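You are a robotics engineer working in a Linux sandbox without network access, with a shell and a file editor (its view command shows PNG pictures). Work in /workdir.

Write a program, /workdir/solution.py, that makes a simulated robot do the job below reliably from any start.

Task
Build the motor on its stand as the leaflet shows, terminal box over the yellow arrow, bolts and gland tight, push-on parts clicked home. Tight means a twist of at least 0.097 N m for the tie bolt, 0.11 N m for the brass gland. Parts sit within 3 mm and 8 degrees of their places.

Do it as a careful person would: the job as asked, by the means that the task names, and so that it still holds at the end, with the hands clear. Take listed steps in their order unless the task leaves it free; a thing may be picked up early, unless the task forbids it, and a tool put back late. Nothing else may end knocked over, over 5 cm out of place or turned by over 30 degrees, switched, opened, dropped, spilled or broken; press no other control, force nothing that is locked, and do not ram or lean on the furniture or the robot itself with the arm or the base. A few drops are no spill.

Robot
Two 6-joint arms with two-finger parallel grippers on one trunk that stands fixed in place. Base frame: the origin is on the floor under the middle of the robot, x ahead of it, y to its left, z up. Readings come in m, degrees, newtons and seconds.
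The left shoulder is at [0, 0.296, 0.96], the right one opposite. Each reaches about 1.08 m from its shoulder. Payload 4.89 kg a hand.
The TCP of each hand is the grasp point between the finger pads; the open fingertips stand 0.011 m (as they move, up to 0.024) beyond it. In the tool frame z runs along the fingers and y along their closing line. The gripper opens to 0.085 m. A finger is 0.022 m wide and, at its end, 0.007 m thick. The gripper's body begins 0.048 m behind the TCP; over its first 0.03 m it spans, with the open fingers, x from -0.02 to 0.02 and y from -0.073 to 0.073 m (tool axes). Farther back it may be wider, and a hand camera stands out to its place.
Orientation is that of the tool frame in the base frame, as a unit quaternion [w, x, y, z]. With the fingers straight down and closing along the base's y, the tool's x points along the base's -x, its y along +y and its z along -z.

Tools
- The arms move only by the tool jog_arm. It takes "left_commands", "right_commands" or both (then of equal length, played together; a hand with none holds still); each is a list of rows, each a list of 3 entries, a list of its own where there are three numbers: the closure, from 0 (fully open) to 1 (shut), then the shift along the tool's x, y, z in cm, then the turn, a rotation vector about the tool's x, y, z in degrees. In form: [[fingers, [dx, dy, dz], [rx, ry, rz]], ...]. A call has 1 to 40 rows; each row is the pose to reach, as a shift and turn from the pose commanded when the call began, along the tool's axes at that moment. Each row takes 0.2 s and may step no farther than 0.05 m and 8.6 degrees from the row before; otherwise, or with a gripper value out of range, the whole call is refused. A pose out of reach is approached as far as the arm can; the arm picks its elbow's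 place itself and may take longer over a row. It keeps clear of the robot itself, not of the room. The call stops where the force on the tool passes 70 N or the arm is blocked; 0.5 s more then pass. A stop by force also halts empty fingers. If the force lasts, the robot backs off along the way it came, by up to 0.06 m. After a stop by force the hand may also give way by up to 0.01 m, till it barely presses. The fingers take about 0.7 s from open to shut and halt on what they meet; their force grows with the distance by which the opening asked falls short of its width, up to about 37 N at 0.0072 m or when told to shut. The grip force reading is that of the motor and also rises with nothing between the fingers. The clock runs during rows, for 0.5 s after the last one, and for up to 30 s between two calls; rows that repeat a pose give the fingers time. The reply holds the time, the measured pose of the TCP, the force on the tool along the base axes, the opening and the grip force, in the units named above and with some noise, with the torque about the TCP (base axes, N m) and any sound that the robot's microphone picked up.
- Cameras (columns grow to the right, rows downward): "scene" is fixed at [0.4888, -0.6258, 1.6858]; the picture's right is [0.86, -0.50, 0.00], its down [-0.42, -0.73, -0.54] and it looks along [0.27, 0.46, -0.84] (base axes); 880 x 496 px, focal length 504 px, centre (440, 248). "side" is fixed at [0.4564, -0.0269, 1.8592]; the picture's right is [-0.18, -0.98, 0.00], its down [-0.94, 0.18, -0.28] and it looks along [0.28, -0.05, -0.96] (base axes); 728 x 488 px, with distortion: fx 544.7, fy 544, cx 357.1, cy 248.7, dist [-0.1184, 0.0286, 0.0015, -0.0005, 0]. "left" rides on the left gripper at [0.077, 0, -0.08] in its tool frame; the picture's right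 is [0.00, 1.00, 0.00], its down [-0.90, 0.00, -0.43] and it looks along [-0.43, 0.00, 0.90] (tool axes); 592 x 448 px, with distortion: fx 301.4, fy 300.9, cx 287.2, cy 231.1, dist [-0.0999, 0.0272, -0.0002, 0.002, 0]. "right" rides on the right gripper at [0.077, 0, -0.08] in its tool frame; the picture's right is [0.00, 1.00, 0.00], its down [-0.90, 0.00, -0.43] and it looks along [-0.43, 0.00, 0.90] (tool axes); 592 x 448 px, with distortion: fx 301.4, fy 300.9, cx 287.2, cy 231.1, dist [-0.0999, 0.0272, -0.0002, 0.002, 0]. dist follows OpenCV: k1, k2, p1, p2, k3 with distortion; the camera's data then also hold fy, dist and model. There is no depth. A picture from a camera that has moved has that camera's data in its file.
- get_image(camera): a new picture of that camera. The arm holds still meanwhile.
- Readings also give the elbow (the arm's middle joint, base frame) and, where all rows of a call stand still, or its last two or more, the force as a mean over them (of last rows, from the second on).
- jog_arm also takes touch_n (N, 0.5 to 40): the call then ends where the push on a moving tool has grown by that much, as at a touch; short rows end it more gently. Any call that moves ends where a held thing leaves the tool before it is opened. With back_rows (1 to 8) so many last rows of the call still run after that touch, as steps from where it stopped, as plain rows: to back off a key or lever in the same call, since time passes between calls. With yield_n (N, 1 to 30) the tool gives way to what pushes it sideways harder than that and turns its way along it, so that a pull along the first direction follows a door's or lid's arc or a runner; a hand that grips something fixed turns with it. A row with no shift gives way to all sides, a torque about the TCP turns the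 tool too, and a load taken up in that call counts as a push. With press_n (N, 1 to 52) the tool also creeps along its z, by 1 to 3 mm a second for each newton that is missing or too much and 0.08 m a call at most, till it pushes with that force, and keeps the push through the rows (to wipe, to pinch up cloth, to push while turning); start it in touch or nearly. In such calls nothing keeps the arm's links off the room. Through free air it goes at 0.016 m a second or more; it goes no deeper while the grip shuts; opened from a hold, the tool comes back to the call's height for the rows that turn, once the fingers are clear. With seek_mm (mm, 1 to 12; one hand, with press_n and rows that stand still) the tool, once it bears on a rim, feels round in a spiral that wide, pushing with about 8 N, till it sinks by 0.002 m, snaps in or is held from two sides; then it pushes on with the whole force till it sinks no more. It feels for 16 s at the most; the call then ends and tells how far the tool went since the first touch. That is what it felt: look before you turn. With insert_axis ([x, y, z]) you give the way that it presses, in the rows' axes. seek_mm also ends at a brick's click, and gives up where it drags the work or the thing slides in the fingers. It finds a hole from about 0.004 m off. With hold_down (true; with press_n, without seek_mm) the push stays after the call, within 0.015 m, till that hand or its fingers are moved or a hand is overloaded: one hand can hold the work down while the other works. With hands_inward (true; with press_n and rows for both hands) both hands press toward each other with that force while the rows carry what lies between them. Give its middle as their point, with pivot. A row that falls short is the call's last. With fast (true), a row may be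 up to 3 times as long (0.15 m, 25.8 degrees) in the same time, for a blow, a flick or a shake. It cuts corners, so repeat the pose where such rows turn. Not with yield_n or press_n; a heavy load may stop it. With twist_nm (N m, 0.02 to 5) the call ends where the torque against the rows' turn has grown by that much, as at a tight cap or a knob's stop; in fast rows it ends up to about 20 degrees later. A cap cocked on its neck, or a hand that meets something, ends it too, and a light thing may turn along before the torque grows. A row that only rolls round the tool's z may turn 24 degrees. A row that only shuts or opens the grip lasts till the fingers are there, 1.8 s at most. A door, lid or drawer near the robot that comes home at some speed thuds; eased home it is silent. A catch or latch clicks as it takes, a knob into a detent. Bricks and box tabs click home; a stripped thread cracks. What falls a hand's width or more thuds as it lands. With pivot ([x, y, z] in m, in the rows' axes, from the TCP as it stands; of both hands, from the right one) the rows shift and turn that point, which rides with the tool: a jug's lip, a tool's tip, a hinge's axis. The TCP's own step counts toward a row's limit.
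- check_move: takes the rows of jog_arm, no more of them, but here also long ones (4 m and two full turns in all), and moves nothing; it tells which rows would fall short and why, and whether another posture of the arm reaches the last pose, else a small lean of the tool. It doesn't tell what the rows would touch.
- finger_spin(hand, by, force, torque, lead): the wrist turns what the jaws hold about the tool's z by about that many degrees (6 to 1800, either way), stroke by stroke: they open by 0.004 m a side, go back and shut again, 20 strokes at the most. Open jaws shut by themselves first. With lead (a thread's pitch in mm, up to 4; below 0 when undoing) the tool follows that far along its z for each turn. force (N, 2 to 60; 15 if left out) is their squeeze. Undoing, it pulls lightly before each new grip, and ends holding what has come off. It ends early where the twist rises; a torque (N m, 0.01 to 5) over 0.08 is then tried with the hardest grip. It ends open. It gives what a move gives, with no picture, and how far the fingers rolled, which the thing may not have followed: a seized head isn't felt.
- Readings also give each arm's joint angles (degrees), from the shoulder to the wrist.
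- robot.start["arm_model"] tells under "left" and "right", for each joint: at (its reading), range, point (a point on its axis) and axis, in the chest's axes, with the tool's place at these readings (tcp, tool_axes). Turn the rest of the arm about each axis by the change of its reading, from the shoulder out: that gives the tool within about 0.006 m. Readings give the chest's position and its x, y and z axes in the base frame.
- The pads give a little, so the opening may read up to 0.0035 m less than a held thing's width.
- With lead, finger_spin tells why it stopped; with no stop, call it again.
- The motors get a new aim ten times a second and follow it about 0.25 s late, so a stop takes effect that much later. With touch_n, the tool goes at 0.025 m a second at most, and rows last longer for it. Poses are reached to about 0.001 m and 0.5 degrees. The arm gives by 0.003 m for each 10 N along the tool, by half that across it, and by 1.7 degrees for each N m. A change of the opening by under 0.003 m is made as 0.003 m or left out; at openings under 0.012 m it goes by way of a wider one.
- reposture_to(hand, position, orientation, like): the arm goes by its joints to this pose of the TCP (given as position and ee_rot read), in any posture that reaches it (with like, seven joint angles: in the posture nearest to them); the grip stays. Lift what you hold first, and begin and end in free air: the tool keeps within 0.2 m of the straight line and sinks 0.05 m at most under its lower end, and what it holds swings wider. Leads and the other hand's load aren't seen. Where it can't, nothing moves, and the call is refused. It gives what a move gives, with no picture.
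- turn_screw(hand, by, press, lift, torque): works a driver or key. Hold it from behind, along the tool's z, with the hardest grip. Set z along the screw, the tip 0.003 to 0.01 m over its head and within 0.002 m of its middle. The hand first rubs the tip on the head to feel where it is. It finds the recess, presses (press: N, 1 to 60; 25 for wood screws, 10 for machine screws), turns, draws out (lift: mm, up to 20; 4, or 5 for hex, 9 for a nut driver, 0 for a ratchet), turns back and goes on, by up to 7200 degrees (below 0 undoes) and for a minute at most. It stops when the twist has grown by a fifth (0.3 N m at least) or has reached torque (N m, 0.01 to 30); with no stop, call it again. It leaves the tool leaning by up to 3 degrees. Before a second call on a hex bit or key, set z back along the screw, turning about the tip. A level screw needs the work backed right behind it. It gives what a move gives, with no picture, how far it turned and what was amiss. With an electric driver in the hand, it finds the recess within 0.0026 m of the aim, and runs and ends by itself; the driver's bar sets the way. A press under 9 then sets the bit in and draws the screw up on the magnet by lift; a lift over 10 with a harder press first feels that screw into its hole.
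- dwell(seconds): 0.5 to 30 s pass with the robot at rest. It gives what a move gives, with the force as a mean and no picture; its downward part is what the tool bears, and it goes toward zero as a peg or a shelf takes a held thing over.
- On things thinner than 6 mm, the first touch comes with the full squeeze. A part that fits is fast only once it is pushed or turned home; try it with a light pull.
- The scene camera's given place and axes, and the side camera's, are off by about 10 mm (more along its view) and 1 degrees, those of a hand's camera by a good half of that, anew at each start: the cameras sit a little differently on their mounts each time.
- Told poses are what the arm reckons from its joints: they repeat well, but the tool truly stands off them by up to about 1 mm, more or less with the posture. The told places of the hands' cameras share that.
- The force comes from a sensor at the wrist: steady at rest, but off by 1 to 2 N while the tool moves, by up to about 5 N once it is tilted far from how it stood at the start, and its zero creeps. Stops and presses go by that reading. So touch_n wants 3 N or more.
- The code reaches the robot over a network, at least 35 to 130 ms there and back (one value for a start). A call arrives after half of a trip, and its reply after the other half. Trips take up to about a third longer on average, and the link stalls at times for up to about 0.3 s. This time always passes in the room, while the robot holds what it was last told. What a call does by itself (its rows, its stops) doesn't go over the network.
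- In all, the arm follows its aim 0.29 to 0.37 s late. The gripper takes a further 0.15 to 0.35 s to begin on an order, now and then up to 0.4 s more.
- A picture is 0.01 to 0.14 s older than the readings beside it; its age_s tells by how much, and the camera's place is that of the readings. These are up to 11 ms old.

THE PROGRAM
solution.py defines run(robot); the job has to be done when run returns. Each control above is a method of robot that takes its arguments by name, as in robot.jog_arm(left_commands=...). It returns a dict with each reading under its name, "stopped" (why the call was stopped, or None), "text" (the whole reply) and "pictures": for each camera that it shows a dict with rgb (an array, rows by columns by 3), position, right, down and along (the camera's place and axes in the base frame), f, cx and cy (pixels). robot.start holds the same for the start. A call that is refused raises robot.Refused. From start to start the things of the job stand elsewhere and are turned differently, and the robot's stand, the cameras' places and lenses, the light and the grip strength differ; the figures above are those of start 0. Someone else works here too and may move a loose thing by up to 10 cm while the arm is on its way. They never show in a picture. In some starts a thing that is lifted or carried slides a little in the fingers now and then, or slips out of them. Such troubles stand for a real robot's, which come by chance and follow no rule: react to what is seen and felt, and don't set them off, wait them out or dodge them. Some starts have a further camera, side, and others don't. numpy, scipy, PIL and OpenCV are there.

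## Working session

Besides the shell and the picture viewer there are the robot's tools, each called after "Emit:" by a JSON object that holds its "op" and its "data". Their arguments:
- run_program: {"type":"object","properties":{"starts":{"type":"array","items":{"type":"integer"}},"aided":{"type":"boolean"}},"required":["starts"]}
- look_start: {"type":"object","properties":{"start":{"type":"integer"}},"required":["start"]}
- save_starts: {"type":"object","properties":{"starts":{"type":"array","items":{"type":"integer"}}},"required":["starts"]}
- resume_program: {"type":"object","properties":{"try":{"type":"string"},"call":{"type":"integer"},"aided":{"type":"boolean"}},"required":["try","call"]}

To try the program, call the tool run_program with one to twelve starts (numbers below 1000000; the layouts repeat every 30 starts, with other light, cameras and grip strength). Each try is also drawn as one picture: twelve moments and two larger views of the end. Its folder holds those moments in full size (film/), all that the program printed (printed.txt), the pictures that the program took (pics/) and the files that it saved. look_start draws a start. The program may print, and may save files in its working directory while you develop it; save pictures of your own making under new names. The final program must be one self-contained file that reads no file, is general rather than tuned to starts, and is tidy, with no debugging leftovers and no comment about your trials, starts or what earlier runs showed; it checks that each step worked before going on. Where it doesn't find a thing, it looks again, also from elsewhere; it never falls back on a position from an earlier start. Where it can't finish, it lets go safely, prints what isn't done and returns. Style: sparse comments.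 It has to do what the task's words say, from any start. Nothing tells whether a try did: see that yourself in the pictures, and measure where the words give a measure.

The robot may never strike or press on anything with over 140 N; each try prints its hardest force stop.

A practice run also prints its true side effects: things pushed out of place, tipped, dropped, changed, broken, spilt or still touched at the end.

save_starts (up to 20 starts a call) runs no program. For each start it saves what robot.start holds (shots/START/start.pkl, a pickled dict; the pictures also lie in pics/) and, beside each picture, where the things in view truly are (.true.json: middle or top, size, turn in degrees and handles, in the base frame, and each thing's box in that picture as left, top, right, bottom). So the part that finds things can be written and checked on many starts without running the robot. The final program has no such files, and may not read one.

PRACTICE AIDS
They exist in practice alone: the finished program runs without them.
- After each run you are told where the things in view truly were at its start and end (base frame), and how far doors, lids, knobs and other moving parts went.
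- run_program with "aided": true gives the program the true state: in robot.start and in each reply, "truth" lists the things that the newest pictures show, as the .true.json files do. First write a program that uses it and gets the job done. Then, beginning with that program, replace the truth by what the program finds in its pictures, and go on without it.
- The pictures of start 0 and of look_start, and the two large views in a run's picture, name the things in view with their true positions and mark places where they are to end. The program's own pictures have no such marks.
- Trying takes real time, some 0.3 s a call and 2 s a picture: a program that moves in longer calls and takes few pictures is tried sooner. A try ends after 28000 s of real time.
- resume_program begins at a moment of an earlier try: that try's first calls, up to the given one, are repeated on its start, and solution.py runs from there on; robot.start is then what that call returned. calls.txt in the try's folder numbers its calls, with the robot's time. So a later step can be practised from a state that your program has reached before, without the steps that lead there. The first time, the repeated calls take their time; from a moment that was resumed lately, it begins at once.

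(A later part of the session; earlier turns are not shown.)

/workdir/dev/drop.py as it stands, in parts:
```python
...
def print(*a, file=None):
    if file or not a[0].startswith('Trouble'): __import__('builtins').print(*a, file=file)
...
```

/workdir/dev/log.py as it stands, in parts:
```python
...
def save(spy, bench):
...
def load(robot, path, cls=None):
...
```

Emit:
{"op": "run_program", "data": {"starts": [1110,1113,1115,1118,1121,1123,1128,1131,1135,1138]}}

```text
start 1110: the program ran to its end; ended at 3581 s after 1803 calls; force stops 0; side effects: none; picture: runs/045_start1110/film.png
truly, at the start (base frame, m): motor flange middle [0.966, 0.023, 0.735], turned 176.0 degrees; stator frame middle [0.918, 0.201, 0.765], turned 170.0 degrees; rear shield middle [0.751, 0.278, 0.738], turned 91.0 degrees; small rotor middle [0.706, -0.012, 0.813], turned -164.0 degrees; sealed bearing middle [0.663, -0.154, 0.752], turned -86.0 degrees; sealed bearing middle [0.667, -0.213, 0.752], turned -86.0 degrees; preload washer middle [0.671, -0.273, 0.749], turned -86.0 degrees; shaft seal middle [0.674, -0.328, 0.751], turned -86.0 degrees; motor capacitor middle [0.87, -0.503, 0.753], turned 171.0 degrees; terminal block middle [0.927, -0.397, 0.736], turned 101.0 degrees; tie bolt middle [0.853, -0.221, 0.784], turned -86.0 degrees; tie bolt middle [0.856, -0.269, 0.784], turned -86.0 degrees; tie bolt middle [0.859, -0.317, 0.784], turned -86.0 degrees; tie bolt middle [0.862, -0.365, 0.784], turned -86.0 degrees; brass gland middle [0.756, -0.091, 0.735], turned -121.0 degrees; terminal box lid middle [0.977, -0.155, 0.736], turned -5.0 degrees
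truly, at the end (base frame, m): motor flange middle [0.82, 0.0, 0.77], turned 179.0 degrees; stator frame middle [0.798, 0.019, 0.808], turned -90.0 degrees; rear shield middle [0.821, 0.0, 0.856], turned 90.0 degrees; small rotor middle [0.82, 0.0, 0.825], turned -163.0 degrees; sealed bearing middle [0.82, 0.0, 0.778], turned -90.0 degrees; sealed bearing middle [0.82, 0.0, 0.853], turned -54.0 degrees; preload washer middle [0.82, 0.0, 0.86], turned -70.0 degrees; shaft seal middle [0.821, 0.0, 0.873], turned -76.0 degrees; motor capacitor middle [0.821, 0.074, 0.804], turned -81.0 degrees; terminal block middle [0.739, 0.0, 0.811], turned 90.0 degrees; tie bolt middle [0.855, -0.036, 0.819], turned -135.0 degrees; tie bolt middle [0.785, 0.036, 0.819], turned -124.0 degrees; tie bolt middle [0.856, 0.035, 0.819], turned -74.0 degrees; tie bolt middle [0.784, -0.035, 0.819], turned -72.0 degrees; brass gland middle [0.739, -0.041, 0.828], turned 15.0 degrees; terminal box lid middle [0.739, 0.001, 0.823], turned -91.0 degrees
The motor is built.

start 1113: the program ran to its end; ended at 3569 s after 1819 calls; force stops 0; side effects: none; picture: runs/045_start1113/film.png
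truly, at the start (base frame, m): motor flange middle [0.712, 0.381, 0.735], turned 75.0 degrees; stator frame middle [0.921, 0.39, 0.765], turned 64.0 degrees; rear shield middle [0.73, 0.551, 0.738], turned 65.0 degrees; small rotor middle [0.622, 0.06, 0.813], turned -159.0 degrees; sealed bearing middle [0.685, 0.04, 0.752], turned -90.0 degrees; sealed bearing middle [0.685, -0.02, 0.752], turned -90.0 degrees; preload washer middle [0.685, -0.08, 0.749], turned -90.0 degrees; shaft seal middle [0.685, -0.135, 0.751], turned -90.0 degrees; motor capacitor middle [0.762, -0.343, 0.753], turned 150.0 degrees; terminal block middle [0.625, -0.152, 0.742], turned -173.0 degrees; tie bolt middle [0.87, -0.04, 0.784], turned -90.0 degrees; tie bolt middle [0.87, -0.088, 0.784], turned -90.0 degrees; tie bolt middle [0.87, -0.136, 0.784], turned -90.0 degrees; tie bolt middle [0.87, -0.184, 0.784], turned -90.0 degrees; brass gland middle [0.785, 0.111, 0.735], turned -110.0 degrees; terminal box lid middle [1.008, -0.187, 0.736], turned -166.0 degrees
truly, at the end (base frame, m): motor flange middle [0.82, 0.2, 0.77], turned 90.0 degrees; stator frame middle [0.798, 0.219, 0.808], turned -91.0 degrees; rear shield middle [0.82, 0.2, 0.856], turned -1.0 degrees; small rotor middle [0.82, 0.2, 0.825], turned -148.0 degrees; sealed bearing middle [0.82, 0.2, 0.778], turned -107.0 degrees; sealed bearing middle [0.82, 0.2, 0.853], turned -68.0 degrees; preload washer middle [0.819, 0.2, 0.86], turned -66.0 degrees; shaft seal middle [0.82, 0.2, 0.873], turned -60.0 degrees; motor capacitor middle [0.821, 0.274, 0.804], turned 102.0 degrees; terminal block middle [0.739, 0.201, 0.811], turned -91.0 degrees; tie bolt middle [0.855, 0.164, 0.819], turned 162.0 degrees;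 tie bolt middle [0.785, 0.236, 0.819], turned -128.0 degrees; tie bolt middle [0.856, 0.235, 0.819], turned 163.0 degrees; tie bolt middle [0.784, 0.165, 0.819], turned -136.0 degrees; brass gland middle [0.738, 0.159, 0.828], turned 89.0 degrees; terminal box lid middle [0.739, 0.201, 0.823], turned -91.0 degrees
The motor is built.

start 1115: the program ran to its end; ended at 3535 s after 1827 calls; force stops 0; side effects: none; picture: runs/045_start1115/film.png
truly, at the start (base frame, m): motor flange middle [0.744, 0.393, 0.735], turned 17.0 degrees; stator frame middle [0.948, 0.322, 0.765], turned -32.0 degrees; rear shield middle [0.713, 0.556, 0.738], turned -5.0 degrees; small rotor middle [0.971, 0.108, 0.747], turned 47.0 degrees; sealed bearing middle [0.685, 0.04, 0.752], turned -90.0 degrees; sealed bearing middle [0.685, -0.02, 0.752], turned -90.0 degrees; preload washer middle [0.685, -0.08, 0.749], turned -90.0 degrees; shaft seal middle [0.685, -0.135, 0.751], turned -90.0 degrees; motor capacitor middle [0.789, 0.071, 0.763], turned -22.0 degrees; terminal block middle [0.684, 0.145, 0.742], turned 87.0 degrees; tie bolt middle [0.87, -0.04, 0.784], turned -90.0 degrees; tie bolt middle [0.87, -0.088, 0.784], turned -90.0 degrees; tie bolt middle [0.87, -0.136, 0.784], turned -90.0 degrees; tie bolt middle [0.87, -0.184, 0.784], turned -90.0 degrees; brass gland middle [0.921, -0.068, 0.735], turned -54.0 degrees; terminal box lid middle [1.03, -0.137, 0.736], turned 75.0 degrees
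truly, at the end (base frame, m): motor flange middle [0.82, 0.2, 0.77], turned 0.0 degrees; stator frame middle [0.798, 0.219, 0.808], turned -91.0 degrees; rear shield middle [0.82, 0.199, 0.856], turned -1.0 degrees; small rotor middle [0.82, 0.199, 0.825], turned -103.0 degrees; sealed bearing middle [0.82, 0.2, 0.778], turned -75.0 degrees; sealed bearing middle [0.82, 0.199, 0.853], turned -54.0 degrees; preload washer middle [0.82, 0.2, 0.86], turned -52.0 degrees; shaft seal middle [0.821, 0.199, 0.873], turned -91.0 degrees; motor capacitor middle [0.821, 0.273, 0.804], turned -98.0 degrees; terminal block middle [0.739, 0.2, 0.811], turned 90.0 degrees; tie bolt middle [0.855, 0.164, 0.819], turned -139.0 degrees; tie bolt middle [0.785, 0.235, 0.819], turned -129.0 degrees; tie bolt middle [0.856, 0.235, 0.819], turned 162.0 degrees; tie bolt middle [0.784, 0.164, 0.819], turned -136.0 degrees; brass gland middle [0.739, 0.158, 0.828], turned 149.0 degrees; terminal box lid middle [0.739, 0.2, 0.823], turned 90.0 degrees
Trouble: the rotor sits badly in the fingers.
Trouble: the fingers did not close on the lid.
The motor is built.

start 1118: the program ran to its end; ended at 3487 s after 1725 calls; force stops 0; side effects: none; picture: runs/045_start1118/film.png
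truly, at the start (base frame, m): motor flange middle [0.735, 0.31, 0.735], turned -77.0 degrees; stator frame middle [0.921, 0.285, 0.765], turned 16.0 degrees; rear shield middle [0.791, 0.502, 0.738], turned 26.0 degrees; small rotor middle [0.952, 0.095, 0.813], turned -31.0 degrees; sealed bearing middle [0.657, -0.031, 0.752], turned -90.0 degrees; sealed bearing middle [0.657, -0.091, 0.752], turned -90.0 degrees; preload washer middle [0.657, -0.151, 0.749], turned -90.0 degrees; shaft seal middle [0.658, -0.206, 0.751], turned -90.0 degrees; motor capacitor middle [0.625, 0.1, 0.753], turned 27.0 degrees; terminal block middle [0.893, -0.064, 0.746], turned -24.0 degrees; tie bolt middle [0.842, -0.111, 0.784], turned -90.0 degrees; tie bolt middle [0.843, -0.159, 0.784], turned -90.0 degrees; tie bolt middle [0.843, -0.207, 0.784], turned -90.0 degrees; tie bolt middle [0.843, -0.255, 0.784], turned -90.0 degrees; brass gland middle [0.74, 0.015, 0.736], turned -97.0 degrees; terminal box lid middle [0.958, -0.016, 0.736], turned 169.0 degrees
truly, at the end (base frame, m): motor flange middle [0.82, 0.1, 0.77], turned -91.0 degrees; stator frame middle [0.798, 0.119, 0.808], turned -91.0 degrees; rear shield middle [0.82, 0.1, 0.856], turned -1.0 degrees; small rotor middle [0.82, 0.1, 0.825], turned -31.0 degrees; sealed bearing middle [0.82, 0.1, 0.778], turned -82.0 degrees; sealed bearing middle [0.82, 0.1, 0.853], turned -74.0 degrees; preload washer middle [0.82, 0.1, 0.86], turned -70.0 degrees; shaft seal middle [0.82, 0.1, 0.873], turned -71.0 degrees; motor capacitor middle [0.82, 0.174, 0.804], turned -48.0 degrees; terminal block middle [0.739, 0.101, 0.811], turned 89.0 degrees; tie bolt middle [0.855, 0.064, 0.819], turned -139.0 degrees;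 tie bolt middle [0.785, 0.135, 0.819], turned -121.0 degrees; tie bolt middle [0.856, 0.135, 0.819], turned -135.0 degrees; tie bolt middle [0.784, 0.065, 0.819], turned -135.0 degrees; brass gland middle [0.738, 0.059, 0.828], turned 149.0 degrees; terminal box lid middle [0.739, 0.101, 0.823], turned 89.0 degrees
The motor is built.

start 1121: the program ran to its end; ended at 3617 s after 1794 calls; force stops 0; side effects: none; picture: runs/045_start1121/film.png
truly, at the start (base frame, m): motor flange middle [0.681, 0.143, 0.735], turned 4.0 degrees; stator frame middle [0.84, 0.319, 0.765], turned 82.0 degrees; rear shield middle [0.712, 0.518, 0.738], turned -65.0 degrees; small rotor middle [0.918, -0.282, 0.813], turned 83.0 degrees; sealed bearing middle [0.686, -0.048, 0.752], turned -89.0 degrees; sealed bearing middle [0.687, -0.108, 0.752], turned -89.0 degrees; preload washer middle [0.687, -0.168, 0.749], turned -89.0 degrees; shaft seal middle [0.688, -0.223, 0.751], turned -89.0 degrees; motor capacitor middle [0.868, 0.016, 0.747], turned -169.0 degrees; terminal block middle [0.631, -0.043, 0.746], turned -176.0 degrees; tie bolt middle [0.872, -0.126, 0.784], turned -89.0 degrees; tie bolt middle [0.873, -0.174, 0.784], turned -89.0 degrees; tie bolt middle [0.873, -0.222, 0.784], turned -89.0 degrees; tie bolt middle [0.874, -0.27, 0.784], turned -89.0 degrees; brass gland middle [0.749, 0.009, 0.735], turned -131.0 degrees; terminal box lid middle [0.927, -0.205, 0.741], turned -50.0 degrees
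truly, at the end (base frame, m): motor flange middle [0.82, 0.1, 0.77], turned 0.0 degrees; stator frame middle [0.798, 0.119, 0.808], turned -90.0 degrees; rear shield middle [0.821, 0.1, 0.856], turned -90.0 degrees; small rotor middle [0.82, 0.1, 0.825], turned 112.0 degrees; sealed bearing middle [0.82, 0.1, 0.778], turned -101.0 degrees; sealed bearing middle [0.82, 0.1, 0.853], turned 1.0 degrees; preload washer middle [0.82, 0.1, 0.86], turned -71.0 degrees; shaft seal middle [0.821, 0.1, 0.873], turned -60.0 degrees; motor capacitor middle [0.821, 0.174, 0.804], turned 0.0 degrees; terminal block middle [0.739, 0.1, 0.811], turned -90.0 degrees; tie bolt middle [0.855, 0.064, 0.819], turned -139.0 degrees; tie bolt middle [0.785, 0.135, 0.819], turned 179.0 degrees; tie bolt middle [0.856, 0.135, 0.819], turned -137.0 degrees; tie bolt middle [0.784, 0.064, 0.819], turned -76.0 degrees; brass gland middle [0.739, 0.058, 0.828], turned -150.0 degrees; terminal box lid middle [0.739, 0.1, 0.823], turned -90.0 degrees
Trouble: the bearing slipped out of the fingers.
The motor is built.

start 1123: the program ran to its end; ended at 3565 s after 1825 calls; force stops 0; side effects: none; picture: runs/045_start1123/film.png
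truly, at the start (base frame, m): motor flange middle [0.701, 0.248, 0.735], turned 109.0 degrees; stator frame middle [0.926, 0.236, 0.765], turned 120.0 degrees; rear shield middle [0.693, 0.462, 0.738], turned 76.0 degrees; small rotor middle [0.702, -0.278, 0.757], turned -93.0 degrees; sealed bearing middle [0.658, -0.057, 0.752], turned -91.0 degrees; sealed bearing middle [0.657, -0.117, 0.752], turned -91.0 degrees; preload washer middle [0.656, -0.177, 0.749], turned -91.0 degrees; shaft seal middle [0.656, -0.232, 0.751], turned -91.0 degrees; motor capacitor middle [0.766, -0.228, 0.763], turned -66.0 degrees; terminal block middle [0.917, -0.063, 0.742], turned -155.0 degrees; tie bolt middle [0.842, -0.139, 0.784], turned -91.0 degrees; tie bolt middle [0.841, -0.187, 0.784], turned -91.0 degrees; tie bolt middle [0.841, -0.235, 0.784], turned -91.0 degrees; tie bolt middle [0.84, -0.283, 0.784], turned -91.0 degrees; brass gland middle [0.723, -0.124, 0.745], turned 30.0 degrees; terminal box lid middle [1.08, -0.241, 0.736], turned -64.0 degrees
truly, at the end (base frame, m): motor flange middle [0.82, 0.1, 0.77], turned 90.0 degrees; stator frame middle [0.798, 0.119, 0.808], turned -90.0 degrees; rear shield middle [0.82, 0.1, 0.856], turned 90.0 degrees; small rotor middle [0.82, 0.1, 0.825], turned -86.0 degrees; sealed bearing middle [0.82, 0.1, 0.778], turned -75.0 degrees; sealed bearing middle [0.82, 0.1, 0.853], turned -73.0 degrees; preload washer middle [0.82, 0.1, 0.86], turned -73.0 degrees; shaft seal middle [0.821, 0.1, 0.873], turned -57.0 degrees; motor capacitor middle [0.82, 0.174, 0.804], turned -110.0 degrees; terminal block middle [0.739, 0.1, 0.811], turned -91.0 degrees; tie bolt middle [0.855, 0.064, 0.819], turned -131.0 degrees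; tie bolt middle [0.785, 0.135, 0.819], turned 176.0 degrees; tie bolt middle [0.856, 0.135, 0.819], turned -132.0 degrees; tie bolt middle [0.785, 0.065, 0.819], turned -69.0 degrees; brass gland middle [0.739, 0.058, 0.828], turned 150.0 degrees; terminal box lid middle [0.739, 0.1, 0.823], turned -90.0 degrees
The motor is built.

start 1128: the program ran to its end; ended at 3547 s after 1876 calls; force stops 0; side effects: none; picture: runs/045_start1128/film.png
truly, at the start (base frame, m): motor flange middle [0.963, 0.207, 0.735], turned 140.0 degrees; stator frame middle [0.847, 0.471, 0.765], turned 90.0 degrees; rear shield middle [0.684, 0.585, 0.738], turned -127.0 degrees; small rotor middle [0.834, -0.269, 0.813], turned -165.0 degrees; sealed bearing middle [0.685, 0.04, 0.752], turned -90.0 degrees; sealed bearing middle [0.685, -0.02, 0.752], turned -90.0 degrees; preload washer middle [0.685, -0.08, 0.749], turned -90.0 degrees; shaft seal middle [0.685, -0.135, 0.751], turned -90.0 degrees; motor capacitor middle [0.65, -0.249, 0.753], turned -20.0 degrees; terminal block middle [0.647, 0.259, 0.742], turned -131.0 degrees; tie bolt middle [0.87, -0.04, 0.784], turned -90.0 degrees; tie bolt middle [0.87, -0.088, 0.784], turned -90.0 degrees; tie bolt middle [0.87, -0.136, 0.784], turned -90.0 degrees; tie bolt middle [0.87, -0.184, 0.784], turned -90.0 degrees; brass gland middle [0.647, 0.1, 0.735], turned -61.0 degrees; terminal box lid middle [0.756, -0.236, 0.743], turned 109.0 degrees
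truly, at the end (base frame, m): motor flange middle [0.82, 0.2, 0.77], turned 180.0 degrees; stator frame middle [0.798, 0.219, 0.808], turned -90.0 degrees; rear shield middle [0.82, 0.2, 0.856], turned 179.0 degrees; small rotor middle [0.82, 0.2, 0.825], turned -121.0 degrees; sealed bearing middle [0.82, 0.2, 0.778], turned -76.0 degrees; sealed bearing middle [0.82, 0.2, 0.853], turned -61.0 degrees; preload washer middle [0.82, 0.2, 0.86], turned -151.0 degrees; shaft seal middle [0.821, 0.2, 0.873], turned -57.0 degrees; motor capacitor middle [0.821, 0.274, 0.804], turned -66.0 degrees; terminal block middle [0.739, 0.201, 0.811], turned -91.0 degrees; tie bolt middle [0.855, 0.164, 0.819], turned -134.0 degrees; tie bolt middle [0.785, 0.236, 0.819], turned -121.0 degrees; tie bolt middle [0.856, 0.235, 0.819], turned 168.0 degrees; tie bolt middle [0.784, 0.165, 0.819], turned -128.0 degrees; brass gland middle [0.739, 0.158, 0.828], turned 150.0 degrees; terminal box lid middle [0.739, 0.2, 0.823], turned 89.0 degrees
The motor is built.

start 1131: the program ran to its end; ended at 3821 s after 1924 calls; force stops 0; side effects: fm block on the floor; picture: runs/045_start1131/film.png
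truly, at the start (base frame, m): motor flange middle [0.704, 0.143, 0.735], turned 112.0 degrees; stator frame middle [0.901, 0.202, 0.765], turned 13.0 degrees; rear shield middle [0.677, 0.309, 0.738], turned 79.0 degrees; small rotor middle [0.78, -0.122, 0.813], turned 3.0 degrees; sealed bearing middle [0.666, -0.183, 0.752], turned -89.0 degrees; sealed bearing middle [0.667, -0.243, 0.752], turned -89.0 degrees; preload washer middle [0.668, -0.303, 0.749], turned -89.0 degrees; shaft seal middle [0.669, -0.358, 0.751], turned -89.0 degrees; motor capacitor middle [0.614, -0.034, 0.753], turned 79.0 degrees; terminal block middle [0.957, -0.163, 0.742], turned -165.0 degrees; tie bolt middle [0.853, -0.26, 0.784], turned -89.0 degrees; tie bolt middle [0.853, -0.308, 0.784], turned -89.0 degrees; tie bolt middle [0.854, -0.356, 0.784], turned -89.0 degrees; tie bolt middle [0.855, -0.404, 0.784], turned -89.0 degrees; brass gland middle [0.954, -0.239, 0.735], turned -43.0 degrees; terminal box lid middle [0.954, -0.013, 0.736], turned 36.0 degrees
truly, at the end (base frame, m): motor flange middle [0.82, 0.0, 0.77], turned 90.0 degrees; stator frame middle [0.798, 0.019, 0.808], turned -90.0 degrees; rear shield middle [0.821, 0.0, 0.856], turned 90.0 degrees; small rotor middle [0.82, 0.0, 0.825], turned 4.0 degrees; sealed bearing middle [0.82, 0.0, 0.778], turned -90.0 degrees; sealed bearing middle [0.821, 0.0, 0.853], turned -74.0 degrees; preload washer middle [0.82, 0.0, 0.86], turned -14.0 degrees; shaft seal middle [0.669, -0.358, 0.751], turned -89.0 degrees; motor capacitor middle [0.82, 0.074, 0.804], turned 19.0 degrees; terminal block middle [0.252, -0.806, 0.016], turned -167.0 degrees; tie bolt middle [0.856, -0.035, 0.819], turned 164.0 degrees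; tie bolt middle [0.785, 0.035, 0.819], turned -128.0 degrees; tie bolt middle [0.856, 0.035, 0.819], turned -76.0 degrees; tie bolt middle [0.785, -0.035, 0.819], turned -76.0 degrees; brass gland middle [0.954, -0.239, 0.735], turned -43.0 degrees; terminal box lid middle [0.954, -0.013, 0.736], turned 36.0 degrees
Trouble: the block slipped out of the fingers.
Trouble: the block is not to be found.
Trouble: the block is not to be found.
Trouble: the block is not to be found.
Trouble: the block is not to be found.
Trouble: the block is not to be found.
Trouble: the block is not to be found.
Trouble: the block is not to be found.
Stopped, as the block is not to be found. Not done: block, gland, lid, seal, fan, collar, cowl.

start 1135: the program ran to its end; ended at 3527 s after 1812 calls; force stops 0; side effects: none; picture: runs/045_start1135/film.png
truly, at the start (base frame, m): motor flange middle [0.682, 0.307, 0.735], turned -93.0 degrees; stator frame middle [0.878, 0.306, 0.765], turned 36.0 degrees; rear shield middle [0.711, 0.507, 0.738], turned 77.0 degrees; small rotor middle [0.655, 0.063, 0.813], turned 92.0 degrees; sealed bearing middle [0.683, -0.074, 0.752], turned -91.0 degrees; sealed bearing middle [0.682, -0.134, 0.752], turned -91.0 degrees; preload washer middle [0.681, -0.194, 0.749], turned -91.0 degrees; shaft seal middle [0.679, -0.249, 0.751], turned -91.0 degrees; motor capacitor middle [0.757, 0.06, 0.763], turned -77.0 degrees; terminal block middle [0.705, 0.004, 0.742], turned -171.0 degrees; tie bolt middle [0.866, -0.158, 0.784], turned -91.0 degrees; tie bolt middle [0.865, -0.206, 0.784], turned -91.0 degrees; tie bolt middle [0.864, -0.254, 0.784], turned -91.0 degrees; tie bolt middle [0.863, -0.302, 0.784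], turned -91.0 degrees; brass gland middle [0.626, -0.134, 0.735], turned 108.0 degrees; terminal box lid middle [0.706, 0.145, 0.736], turned 176.0 degrees
truly, at the end (base frame, m): motor flange middle [0.82, 0.1, 0.77], turned -90.0 degrees; stator frame middle [0.798, 0.119, 0.808], turned -91.0 degrees; rear shield middle [0.82, 0.1, 0.856], turned -1.0 degrees; small rotor middle [0.82, 0.1, 0.825], turned 89.0 degrees; sealed bearing middle [0.82, 0.1, 0.778], turned -75.0 degrees; sealed bearing middle [0.82, 0.1, 0.853], turned -77.0 degrees; preload washer middle [0.821, 0.1, 0.86], turned -77.0 degrees; shaft seal middle [0.82, 0.1, 0.873], turned -60.0 degrees; motor capacitor middle [0.821, 0.174, 0.804], turned -136.0 degrees; terminal block middle [0.739, 0.101, 0.811], turned -91.0 degrees; tie bolt middle [0.855, 0.064, 0.819], turned -72.0 degrees; tie bolt middle [0.785, 0.136, 0.819], turned -121.0 degrees; tie bolt middle [0.856, 0.135, 0.819], turned -132.0 degrees; tie bolt middle [0.784, 0.065, 0.819], turned -68.0 degrees; brass gland middle [0.738, 0.059, 0.828], turned 92.0 degrees; terminal box lid middle [0.739, 0.101, 0.823], turned -91.0 degrees
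Trouble: the fingers did not close on the cowl.
The motor is built.

start 1138: the program ran to its end; ended at 3669 s after 1851 calls; force stops 0; side effects: none; picture: runs/045_start1138/film.png
truly, at the start (base frame, m): motor flange middle [0.709, 0.253, 0.735], turned 8.0 degrees; stator frame middle [0.89, 0.267, 0.765], turned -165.0 degrees; rear shield middle [0.703, 0.447, 0.738], turned -129.0 degrees; small rotor middle [0.962, -0.371, 0.813], turned 142.0 degrees; sealed bearing middle [0.682, -0.09, 0.752], turned -90.0 degrees; sealed bearing middle [0.681, -0.15, 0.752], turned -90.0 degrees; preload washer middle [0.681, -0.21, 0.749], turned -90.0 degrees; shaft seal middle [0.681, -0.265, 0.751], turned -90.0 degrees; motor capacitor middle [0.701, 0.059, 0.753], turned 76.0 degrees; terminal block middle [0.977, -0.202, 0.742], turned -47.0 degrees; tie bolt middle [0.866, -0.171, 0.784], turned -90.0 degrees; tie bolt middle [0.866, -0.219, 0.784], turned -90.0 degrees; tie bolt middle [0.866, -0.267, 0.784], turned -90.0 degrees; tie bolt middle [0.865, -0.315, 0.784], turned -90.0 degrees; brass gland middle [0.679, -0.373, 0.735], turned 151.0 degrees; terminal box lid middle [0.952, 0.057, 0.736], turned 20.0 degrees
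truly, at the end (base frame, m): motor flange middle [0.82, 0.05, 0.77], turned 0.0 degrees; stator frame middle [0.798, 0.069, 0.808], turned -90.0 degrees; rear shield middle [0.821, 0.05, 0.856], turned 180.0 degrees; small rotor middle [0.82, 0.05, 0.825], turned 172.0 degrees; sealed bearing middle [0.82, 0.05, 0.778], turned -76.0 degrees; sealed bearing middle [0.82, 0.05, 0.853], turned -73.0 degrees; preload washer middle [0.82, 0.049, 0.86], turned -72.0 degrees; shaft seal middle [0.821, 0.05, 0.873], turned -88.0 degrees; motor capacitor middle [0.82, 0.124, 0.804], turned 8.0 degrees; terminal block middle [0.74, 0.05, 0.811], turned -91.0 degrees; tie bolt middle [0.855, 0.015, 0.819], turned 162.0 degrees; tie bolt middle [0.785, 0.086, 0.819], turned 173.0 degrees; tie bolt middle [0.856, 0.085, 0.819], turned -136.0 degrees; tie bolt middle [0.785, 0.015, 0.819], turned -73.0 degrees; brass gland middle [0.739, 0.009, 0.828], turned -90.0 degrees; terminal box lid middle [0.739, 0.051, 0.823], turned 90.0 degrees
Trouble: the gland slipped out of the fingers.
Trouble: the gland slipped out of the fingers.
Trouble: the fingers did not close on the gland.
The motor is built.
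```

```bash
cd /workdir; ls runs/045_start1110 runs/045_start1110/film; ls runs/045_start1131/pics | wc -l; head -5 runs/045_start1131/calls.txt; cat runs/045_start1131/printed.txt | head -20
```

```text
runs/045_start1110:
calls.txt
film
film.png
pics
printed.txt
solution.py

runs/045_start1110/film:
00_0s.png
01_85s.png
02_195s.png
03_316s.png
04_503s.png
05_949s.png
06_1169s.png
07_1599s.png
08_1967s.png
09_2420s.png
10_3300s.png
11_3581s.png
664
1 3.0 s jog_arm
2 6.7 s jog_arm
3 6.7 s get_image
4 10.3 s jog_arm
5 10.4 s get_image
Trouble: the block slipped out of the fingers.
Trouble: the block is not to be found.
Trouble: the block is not to be found.
Trouble: the block is not to be found.
Trouble: the block is not to be found.
Trouble: the block is not to be found.
Trouble: the block is not to be found.
Trouble: the block is not to be found.
Stopped, as the block is not to be found. Not done: block, gland, lid, seal, fan, collar, cowl.
```

View /workdir/runs/045_start1131/film.png

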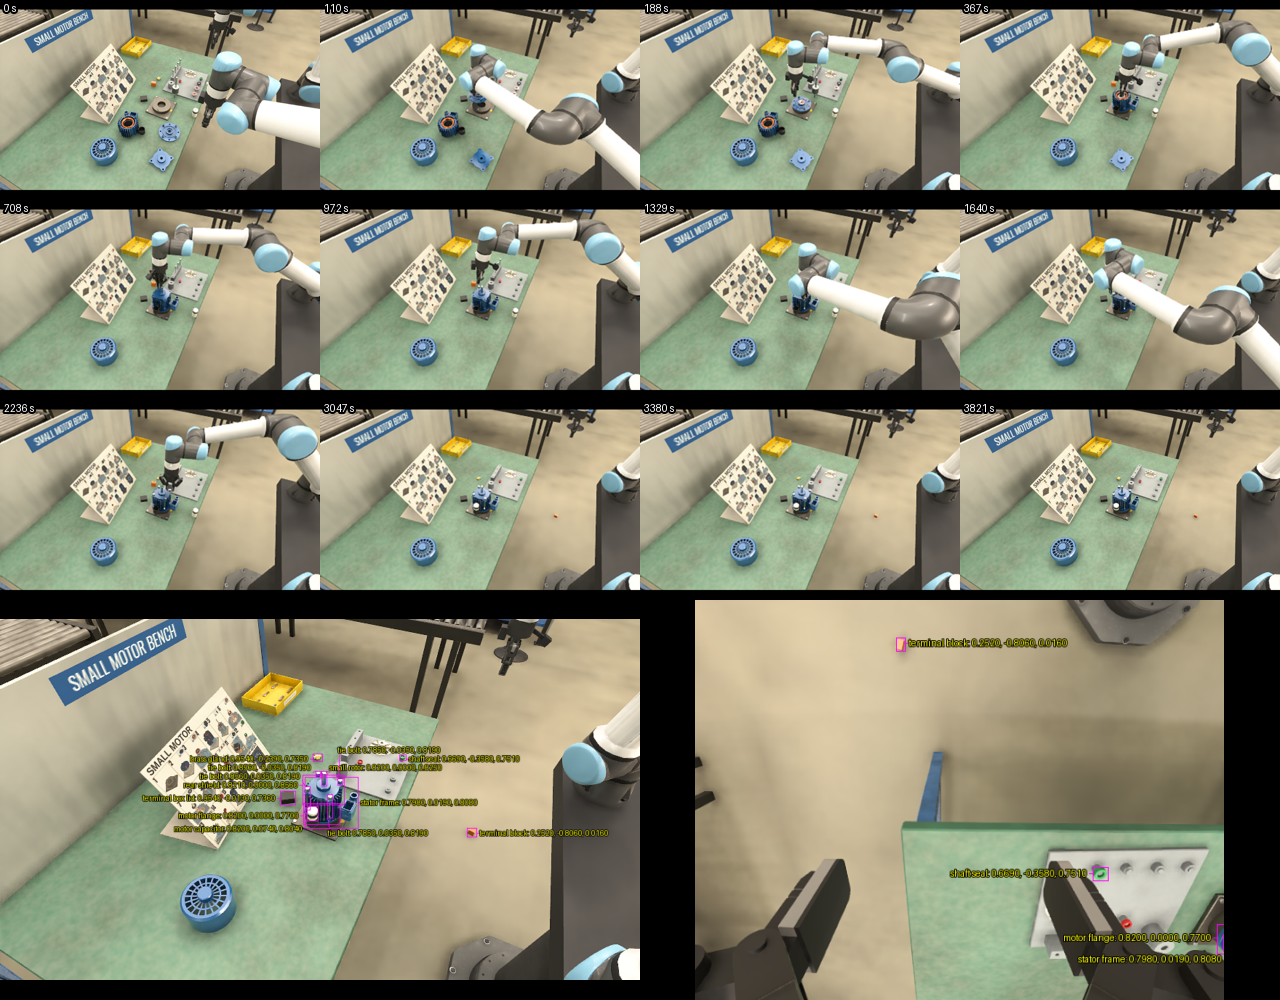

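```bash
cd /workdir && ls runs/045_start1131/pics | grep png | sed -n '95,150p' | tr '\n' ' '; echo; awk '$2>2800 && $2<3060' runs/045_start1131/calls.txt | awk '{printf "%s:%s:%s ", $1,$2,substr($4,1,3)}'; echo
python - <<'E'
import glob
from PIL import Image, ImageDraw
S=[1110,1113,1115,1118,1121,1123,1128,1135,1138]
W=Image.new('RGB',(3*587,3*331))
for i,s in enumerate(S):
    f=sorted(glob.glob(f'runs/045_start{s}/film/*.png'))[-1]
    im=Image.open(f).convert('RGB'); print(s, im.size)
    im=im.resize((587,331)); ImageDraw.Draw(im).text((5,5),str(s),fill='red'); W.paste(im,((i%3)*587,(i//3)*331))
W.save('tmp/a.png')
E
```

```text
1534_right.png 1536_right.png 1539_right.png 1541_right.png 1544_right.png 1548_right.png 1551_right.png 1554_right.png 1558_left.png 155_right.png 1560_left.png 1562_left.png 1565_left.png 1567_left.png 1569_left.png 1573_right.png 1575_right.png 1577_right.png 1579_right.png 157_right.png 1581_right.png 1583_right.png 1587_left.png 1589_left.png 1591_left.png 1593_left.png 1595_left.png 1597_left.png 1600_right.png 1602_right.png 1604_right.png 1606_right.png 1608_right.png 1610_right.png 1612_right.png 1614_right.png 1616_right.png 1618_right.png 1621_right.png 1625_right.png 1628_right.png 1631_right.png 1636_left.png 1638_left.png 1640_left.png 1642_left.png 1644_left.png 1646_left.png 1650_right.png 1652_right.png 1654_right.png 1656_right.png 1658_right.png 1660_right.png 1664_left.png 1666_left.png 
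1453:2800.4:jog 1454:2800.4:get 1455:2803.4:jog 1456:2803.5:get 1457:2806.1:jog 1458:2806.1:get 1459:2808.9:jog 1460:2808.9:get 1461:2811.9:jog 1462:2811.9:get 1463:2826.2:jog 1464:2826.2:get 1465:2828.2:jog 1466:2828.2:get 1467:2833.1:jog 1468:2834.2:jog 1469:2834.2:get 1470:2839.2:jog 1471:2839.2:get 1472:2843.8:jog 1473:2844.8:jog 1474:2844.9:get 1475:2850.0:jog 1476:2854.1:jog 1477:2855.3:jog 1478:2855.4:get 1479:2859.9:jog 1480:2861.0:jog 1481:2861.0:get 1482:2865.6:jog 1483:2866.6:jog 1484:2866.7:get 1485:2879.2:jog 1486:2880.3:jog 1487:2883.6:jog 1488:2883.6:get 1489:2887.2:jog 1490:2887.2:get 1491:2890.2:jog 1492:2890.3:get 1493:2894.0:jog 1494:2894.1:get 1495:2897.4:jog 1496:2897.5:get 1497:2900.4:jog 1498:2900.5:get 1499:2904.8:jog 1500:2907.1:jog 1501:2910.4:jog 1502:2910.5:get 1503:2913.8:jog 1504:2913.9:get 1505:2916.8:jog 1506:2916.9:get 1507:2920.7:jog 1508:2920.7:get 1509:2924.1:jog 1510:2924.1:get 1511:2927.1:jog 1512:2927.1:get 1513:2940.2:jog 1514:2942.5:jog 1515:2946.0:jog 1516:2946.1:get 1517:2949.2:jog 1518:2949.3:get 1519:2952.2:jog 1520:2952.3:get 1521:2954.9:jog 1522:2954.9:get 1523:2957.7:jog 1524:2957.7:get 1525:2960.7:jog 1526:2960.7:get 1527:2963.3:jog 1528:2966.8:jog 1529:2966.9:get 1530:2970.0:jog 1531:2970.1:get 1532:2973.0:jog 1533:2973.1:get 1534:2975.6:jog 1535:2975.7:get 1536:2978.4:jog 1537:2978.5:get 1538:2981.4:jog 1539:2981.5:get 1540:2995.5:jog 1541:2995.6:get 1542:2997.5:jog 1543:2997.6:get 1544:3002.8:jog 1545:3002.9:get 1546:3007.9:jog 1547:3007.9:get 1548:3012.5:jog 1549:3013.5:jog 1550:3013.6:get 1551:3018.8:jog 1552:3022.8:jog 1553:3024.1:jog 1554:3024.1:get 1555:3028.7:jog 1556:3029.7:jog 1557:3029.8:get 1558:3034.3:jog 1559:3035.4:jog 1560:3035.4:get 1561:3045.6:jog 1562:3046.7:jog 1563:3050.0:jog 1564:3050.0:get 1565:3053.6:jog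 1566:3053.6:get 1567:3056.8:jog 1568:3056.9:get 
1110 (640, 400)
1113 (640, 400)
1115 (640, 400)
1118 (640, 400)
1121 (640, 400)
1123 (640, 400)
1128 (640, 400)
1135 (640, 400)
1138 (640, 400)
```

View /workdir/tmp/a.png

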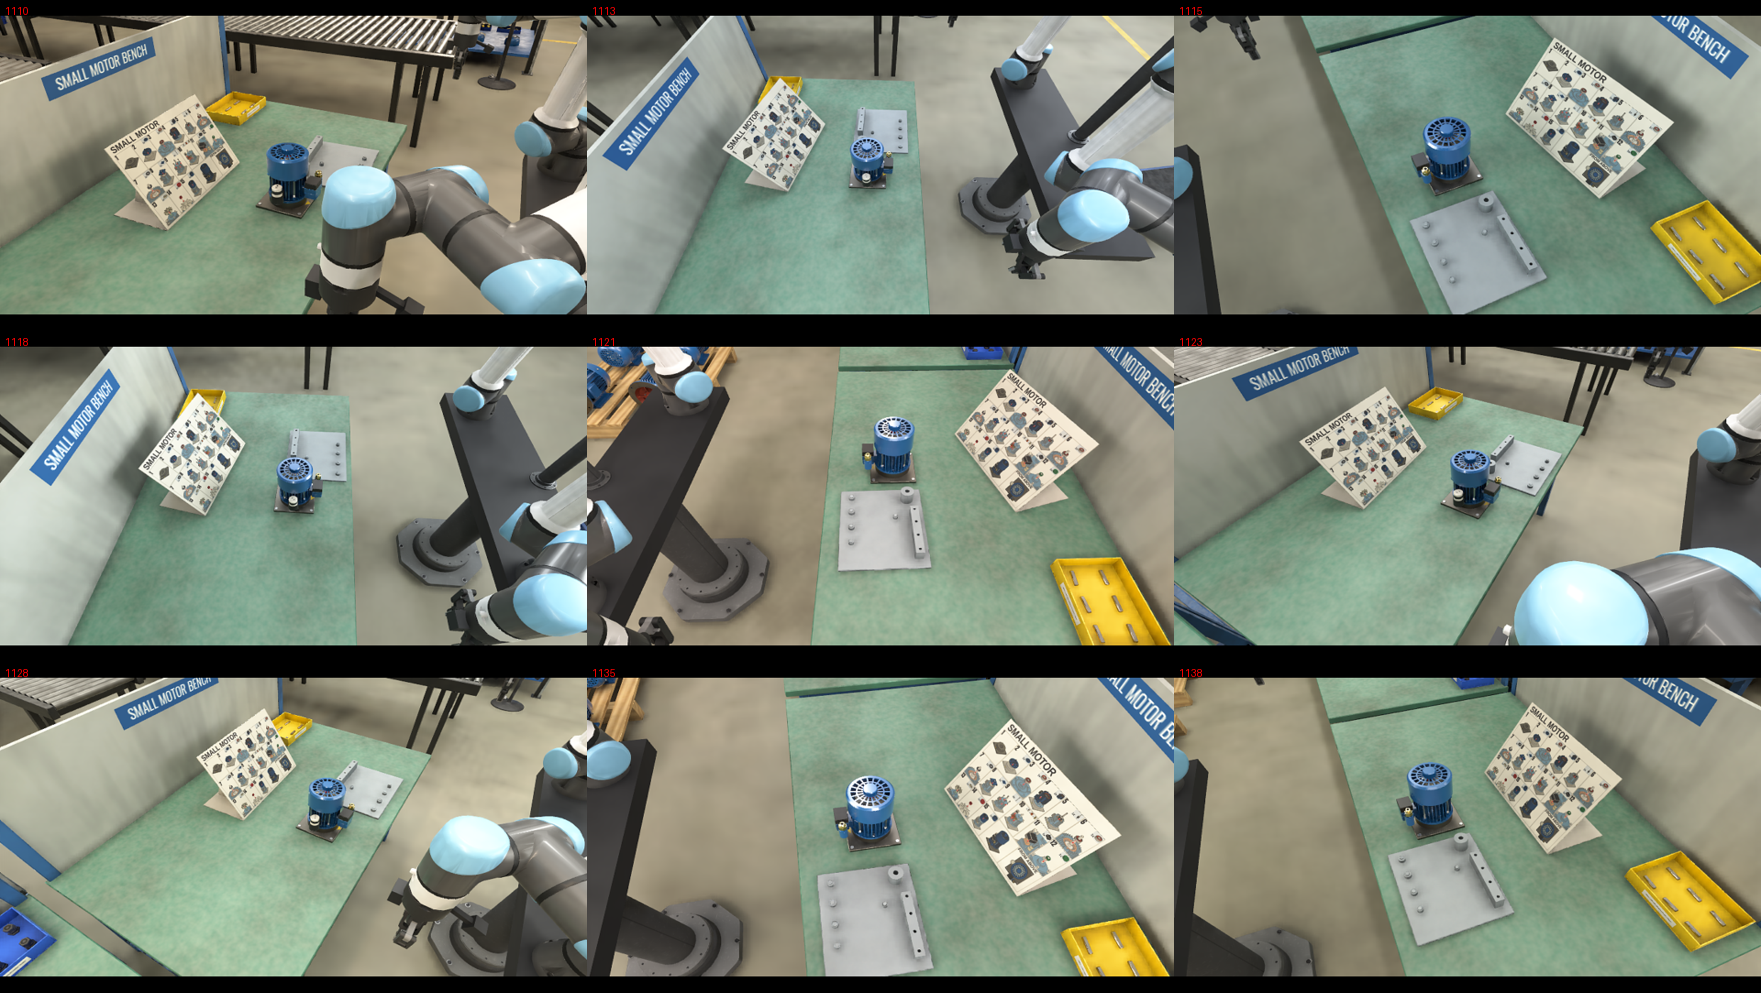

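```bash
cd /workdir && python - <<'E'
import glob,json,os,re
import numpy as np
calls={int(l.split()[0]):l.split()[1] for l in open('runs/045_start1131/calls.txt') if l.split()[0].isdigit()}
fs=sorted(glob.glob('runs/045_start1131/pics/*.png'),key=lambda f:int(os.path.basename(f).split('_')[0]))
for f in fs:
    n=int(os.path.basename(f).split('_')[0])
    if 1360<n<1440:
        j=json.load(open(f[:-4]+'.json'))
        print(os.path.basename(f), calls.get(n), np.round(j['position'],3), np.round(j['along'],2))
E
awk '$1>=1385 && $1<1430' runs/045_start1131/calls.txt | awk '{printf "%s:%s:%s ", $1,$2,substr($4,1,3)}'
```

```text
1390_left.png 2665.0 [ 0.602 -0.022  0.986] [ 0.38 -0.22 -0.9 ]
1392_left.png 2666.1 [0.536 0.017 0.943] [ 0.37 -0.22 -0.9 ]
1399_left.png 2685.8 [0.548 0.005 0.893] [ 0.37 -0.22 -0.9 ]
1401_left.png 2687.1 [0.82  0.08  1.072] [ 0.   -0.42 -0.91]
1403_left.png 2692.7 [0.819 0.151 0.971] [ 0.01 -0.42 -0.91]
1414_left.png 2721.0 [0.824 0.187 0.979] [-0.   -0.43 -0.9 ]
1416_left.png 2724.8 [0.824 0.087 1.029] [-0.   -0.42 -0.91]
1419_right.png 2728.3 [ 0.878 -0.189  0.948] [ 0.53  0.14 -0.84]
1421_right.png 2731.3 [ 0.853 -0.194  0.896] [ 0.54  0.14 -0.83]
1428_right.png 2748.1 [ 0.871 -0.187  0.856] [ 0.53  0.15 -0.84]
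1431_right.png 2751.9 [0.615 0.036 0.854] [ 0.28  0.48 -0.83]
1385:2652.9:jog 1386:2657.8:jog 1387:2657.9:get 1388:2660.1:jog 1389:2660.2:get 1390:2665.0:jog 1391:2666.0:jog 1392:2666.1:get 1393:2671.1:jog 1394:2671.1:get 1395:2675.7:jog 1396:2676.7:jog 1397:2676.7:get 1398:2681.7:jog 1399:2685.8:jog 1400:2687.0:jog 1401:2687.1:get 1402:2691.6:jog 1403:2692.7:jog 1404:2692.7:get 1405:2697.3:jog 1406:2698.3:jog 1407:2698.3:get 1408:2709.7:jog 1409:2710.7:jog 1410:2714.3:jog 1411:2714.4:get 1412:2718.0:jog 1413:2718.0:get 1414:2721.0:jog 1415:2721.0:get 1416:2724.8:jog 1417:2724.9:get 1418:2728.2:jog 1419:2728.3:get 1420:2731.2:jog 1421:2731.3:get 1422:2735.7:jog 1423:2737.9:jog 1424:2741.4:jog 1425:2741.5:get 1426:2745.1:jog 1427:2745.1:get 1428:2748.1:jog 1429:2748.1:get 
```

```bash
cd /workdir && python - <<'E'
import glob,json,os
import numpy as np
from PIL import Image, ImageDraw
fs=sorted(glob.glob('runs/045_start1131/pics/*.png'),key=lambda f:int(os.path.basename(f).split('_')[0]))
fs=[f for f in fs if 1418<int(os.path.basename(f).split('_')[0])][:9]
W=Image.new('RGB',(3*592,3*448))
for i,f in enumerate(fs):
    j=json.load(open(f[:-4]+'.json')); print(os.path.basename(f), np.round(j['position'],3), np.round(j['along'],2))
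    im=Image.open(f).convert('RGB'); ImageDraw.Draw(im).text((5,5),os.path.basename(f),fill='red'); W.paste(im,((i%3)*592,(i//3)*448))
W.save('tmp/a.png')
E
```

```text
1419_right.png [ 0.878 -0.189  0.948] [ 0.53  0.14 -0.84]
1421_right.png [ 0.853 -0.194  0.896] [ 0.54  0.14 -0.83]
1428_right.png [ 0.871 -0.187  0.856] [ 0.53  0.15 -0.84]
1431_right.png [0.615 0.036 0.854] [ 0.28  0.48 -0.83]
1441_left.png [0.649 0.126 0.974] [ 0.37 -0.22 -0.9 ]
1443_left.png [0.581 0.164 0.93 ] [ 0.38 -0.21 -0.9 ]
1450_left.png [0.592 0.152 0.88 ] [ 0.37 -0.22 -0.9 ]
1452_left.png [ 7.320e-01 -1.000e-03  1.055e+00] [ 0.43  0.   -0.9 ]
1456_right.png [ 0.608 -0.002  0.947] [ 0.58 -0.   -0.81]
```

View /workdir/tmp/a.png

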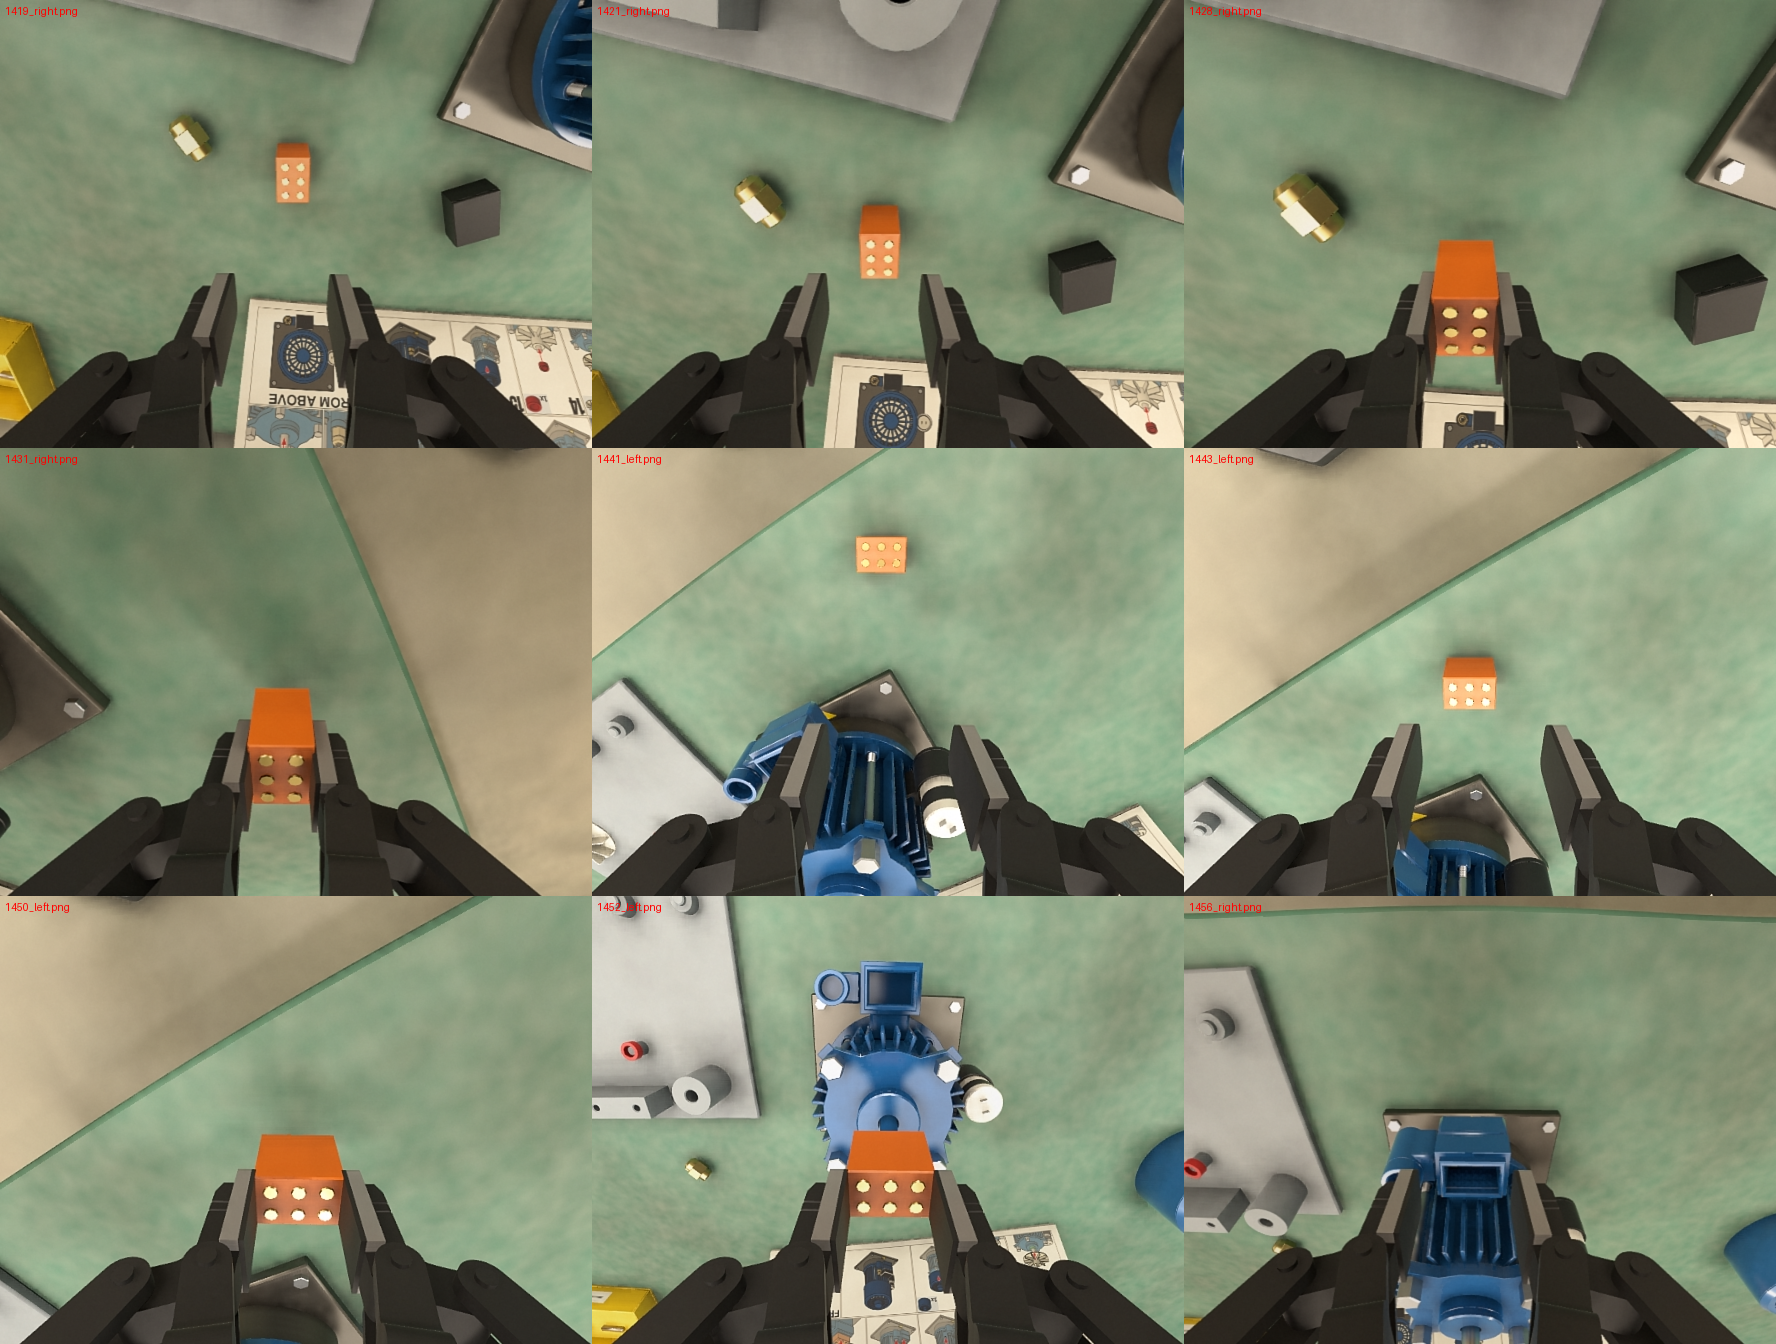

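```bash
cd /workdir && md5sum solution.py tmp/final_v2.py; ls runs | sed -E 's/.*start//' | sort -n | uniq | awk '$1>=1000' | tr '\n' ' '; echo; ls runs | grep -E '^04[45]' | sed -E 's/.*start//' | awk '{print $1%30}' | sort -n | tr '\n' ' '
```

```text
3b43381bffba2bb6b080253e1097c421  solution.py
3b43381bffba2bb6b080253e1097c421  tmp/final_v2.py
1000 1004 1006 1010 1012 1015 1016 1017 1018 1020 1021 1022 1023 1024 1025 1026 1027 1028 1029 1031 1032 1033 1035 1037 1038 1039 1041 1043 1044 1049 1050 1051 1052 1053 1054 1055 1056 1057 1058 1063 1068 1082 1086 1087 1095 1099 1104 1110 1113 1115 1118 1121 1123 1128 1131 1135 1138 
0 2 3 5 6 7 8 11 13 15 18 19 21 24 25 28 
```

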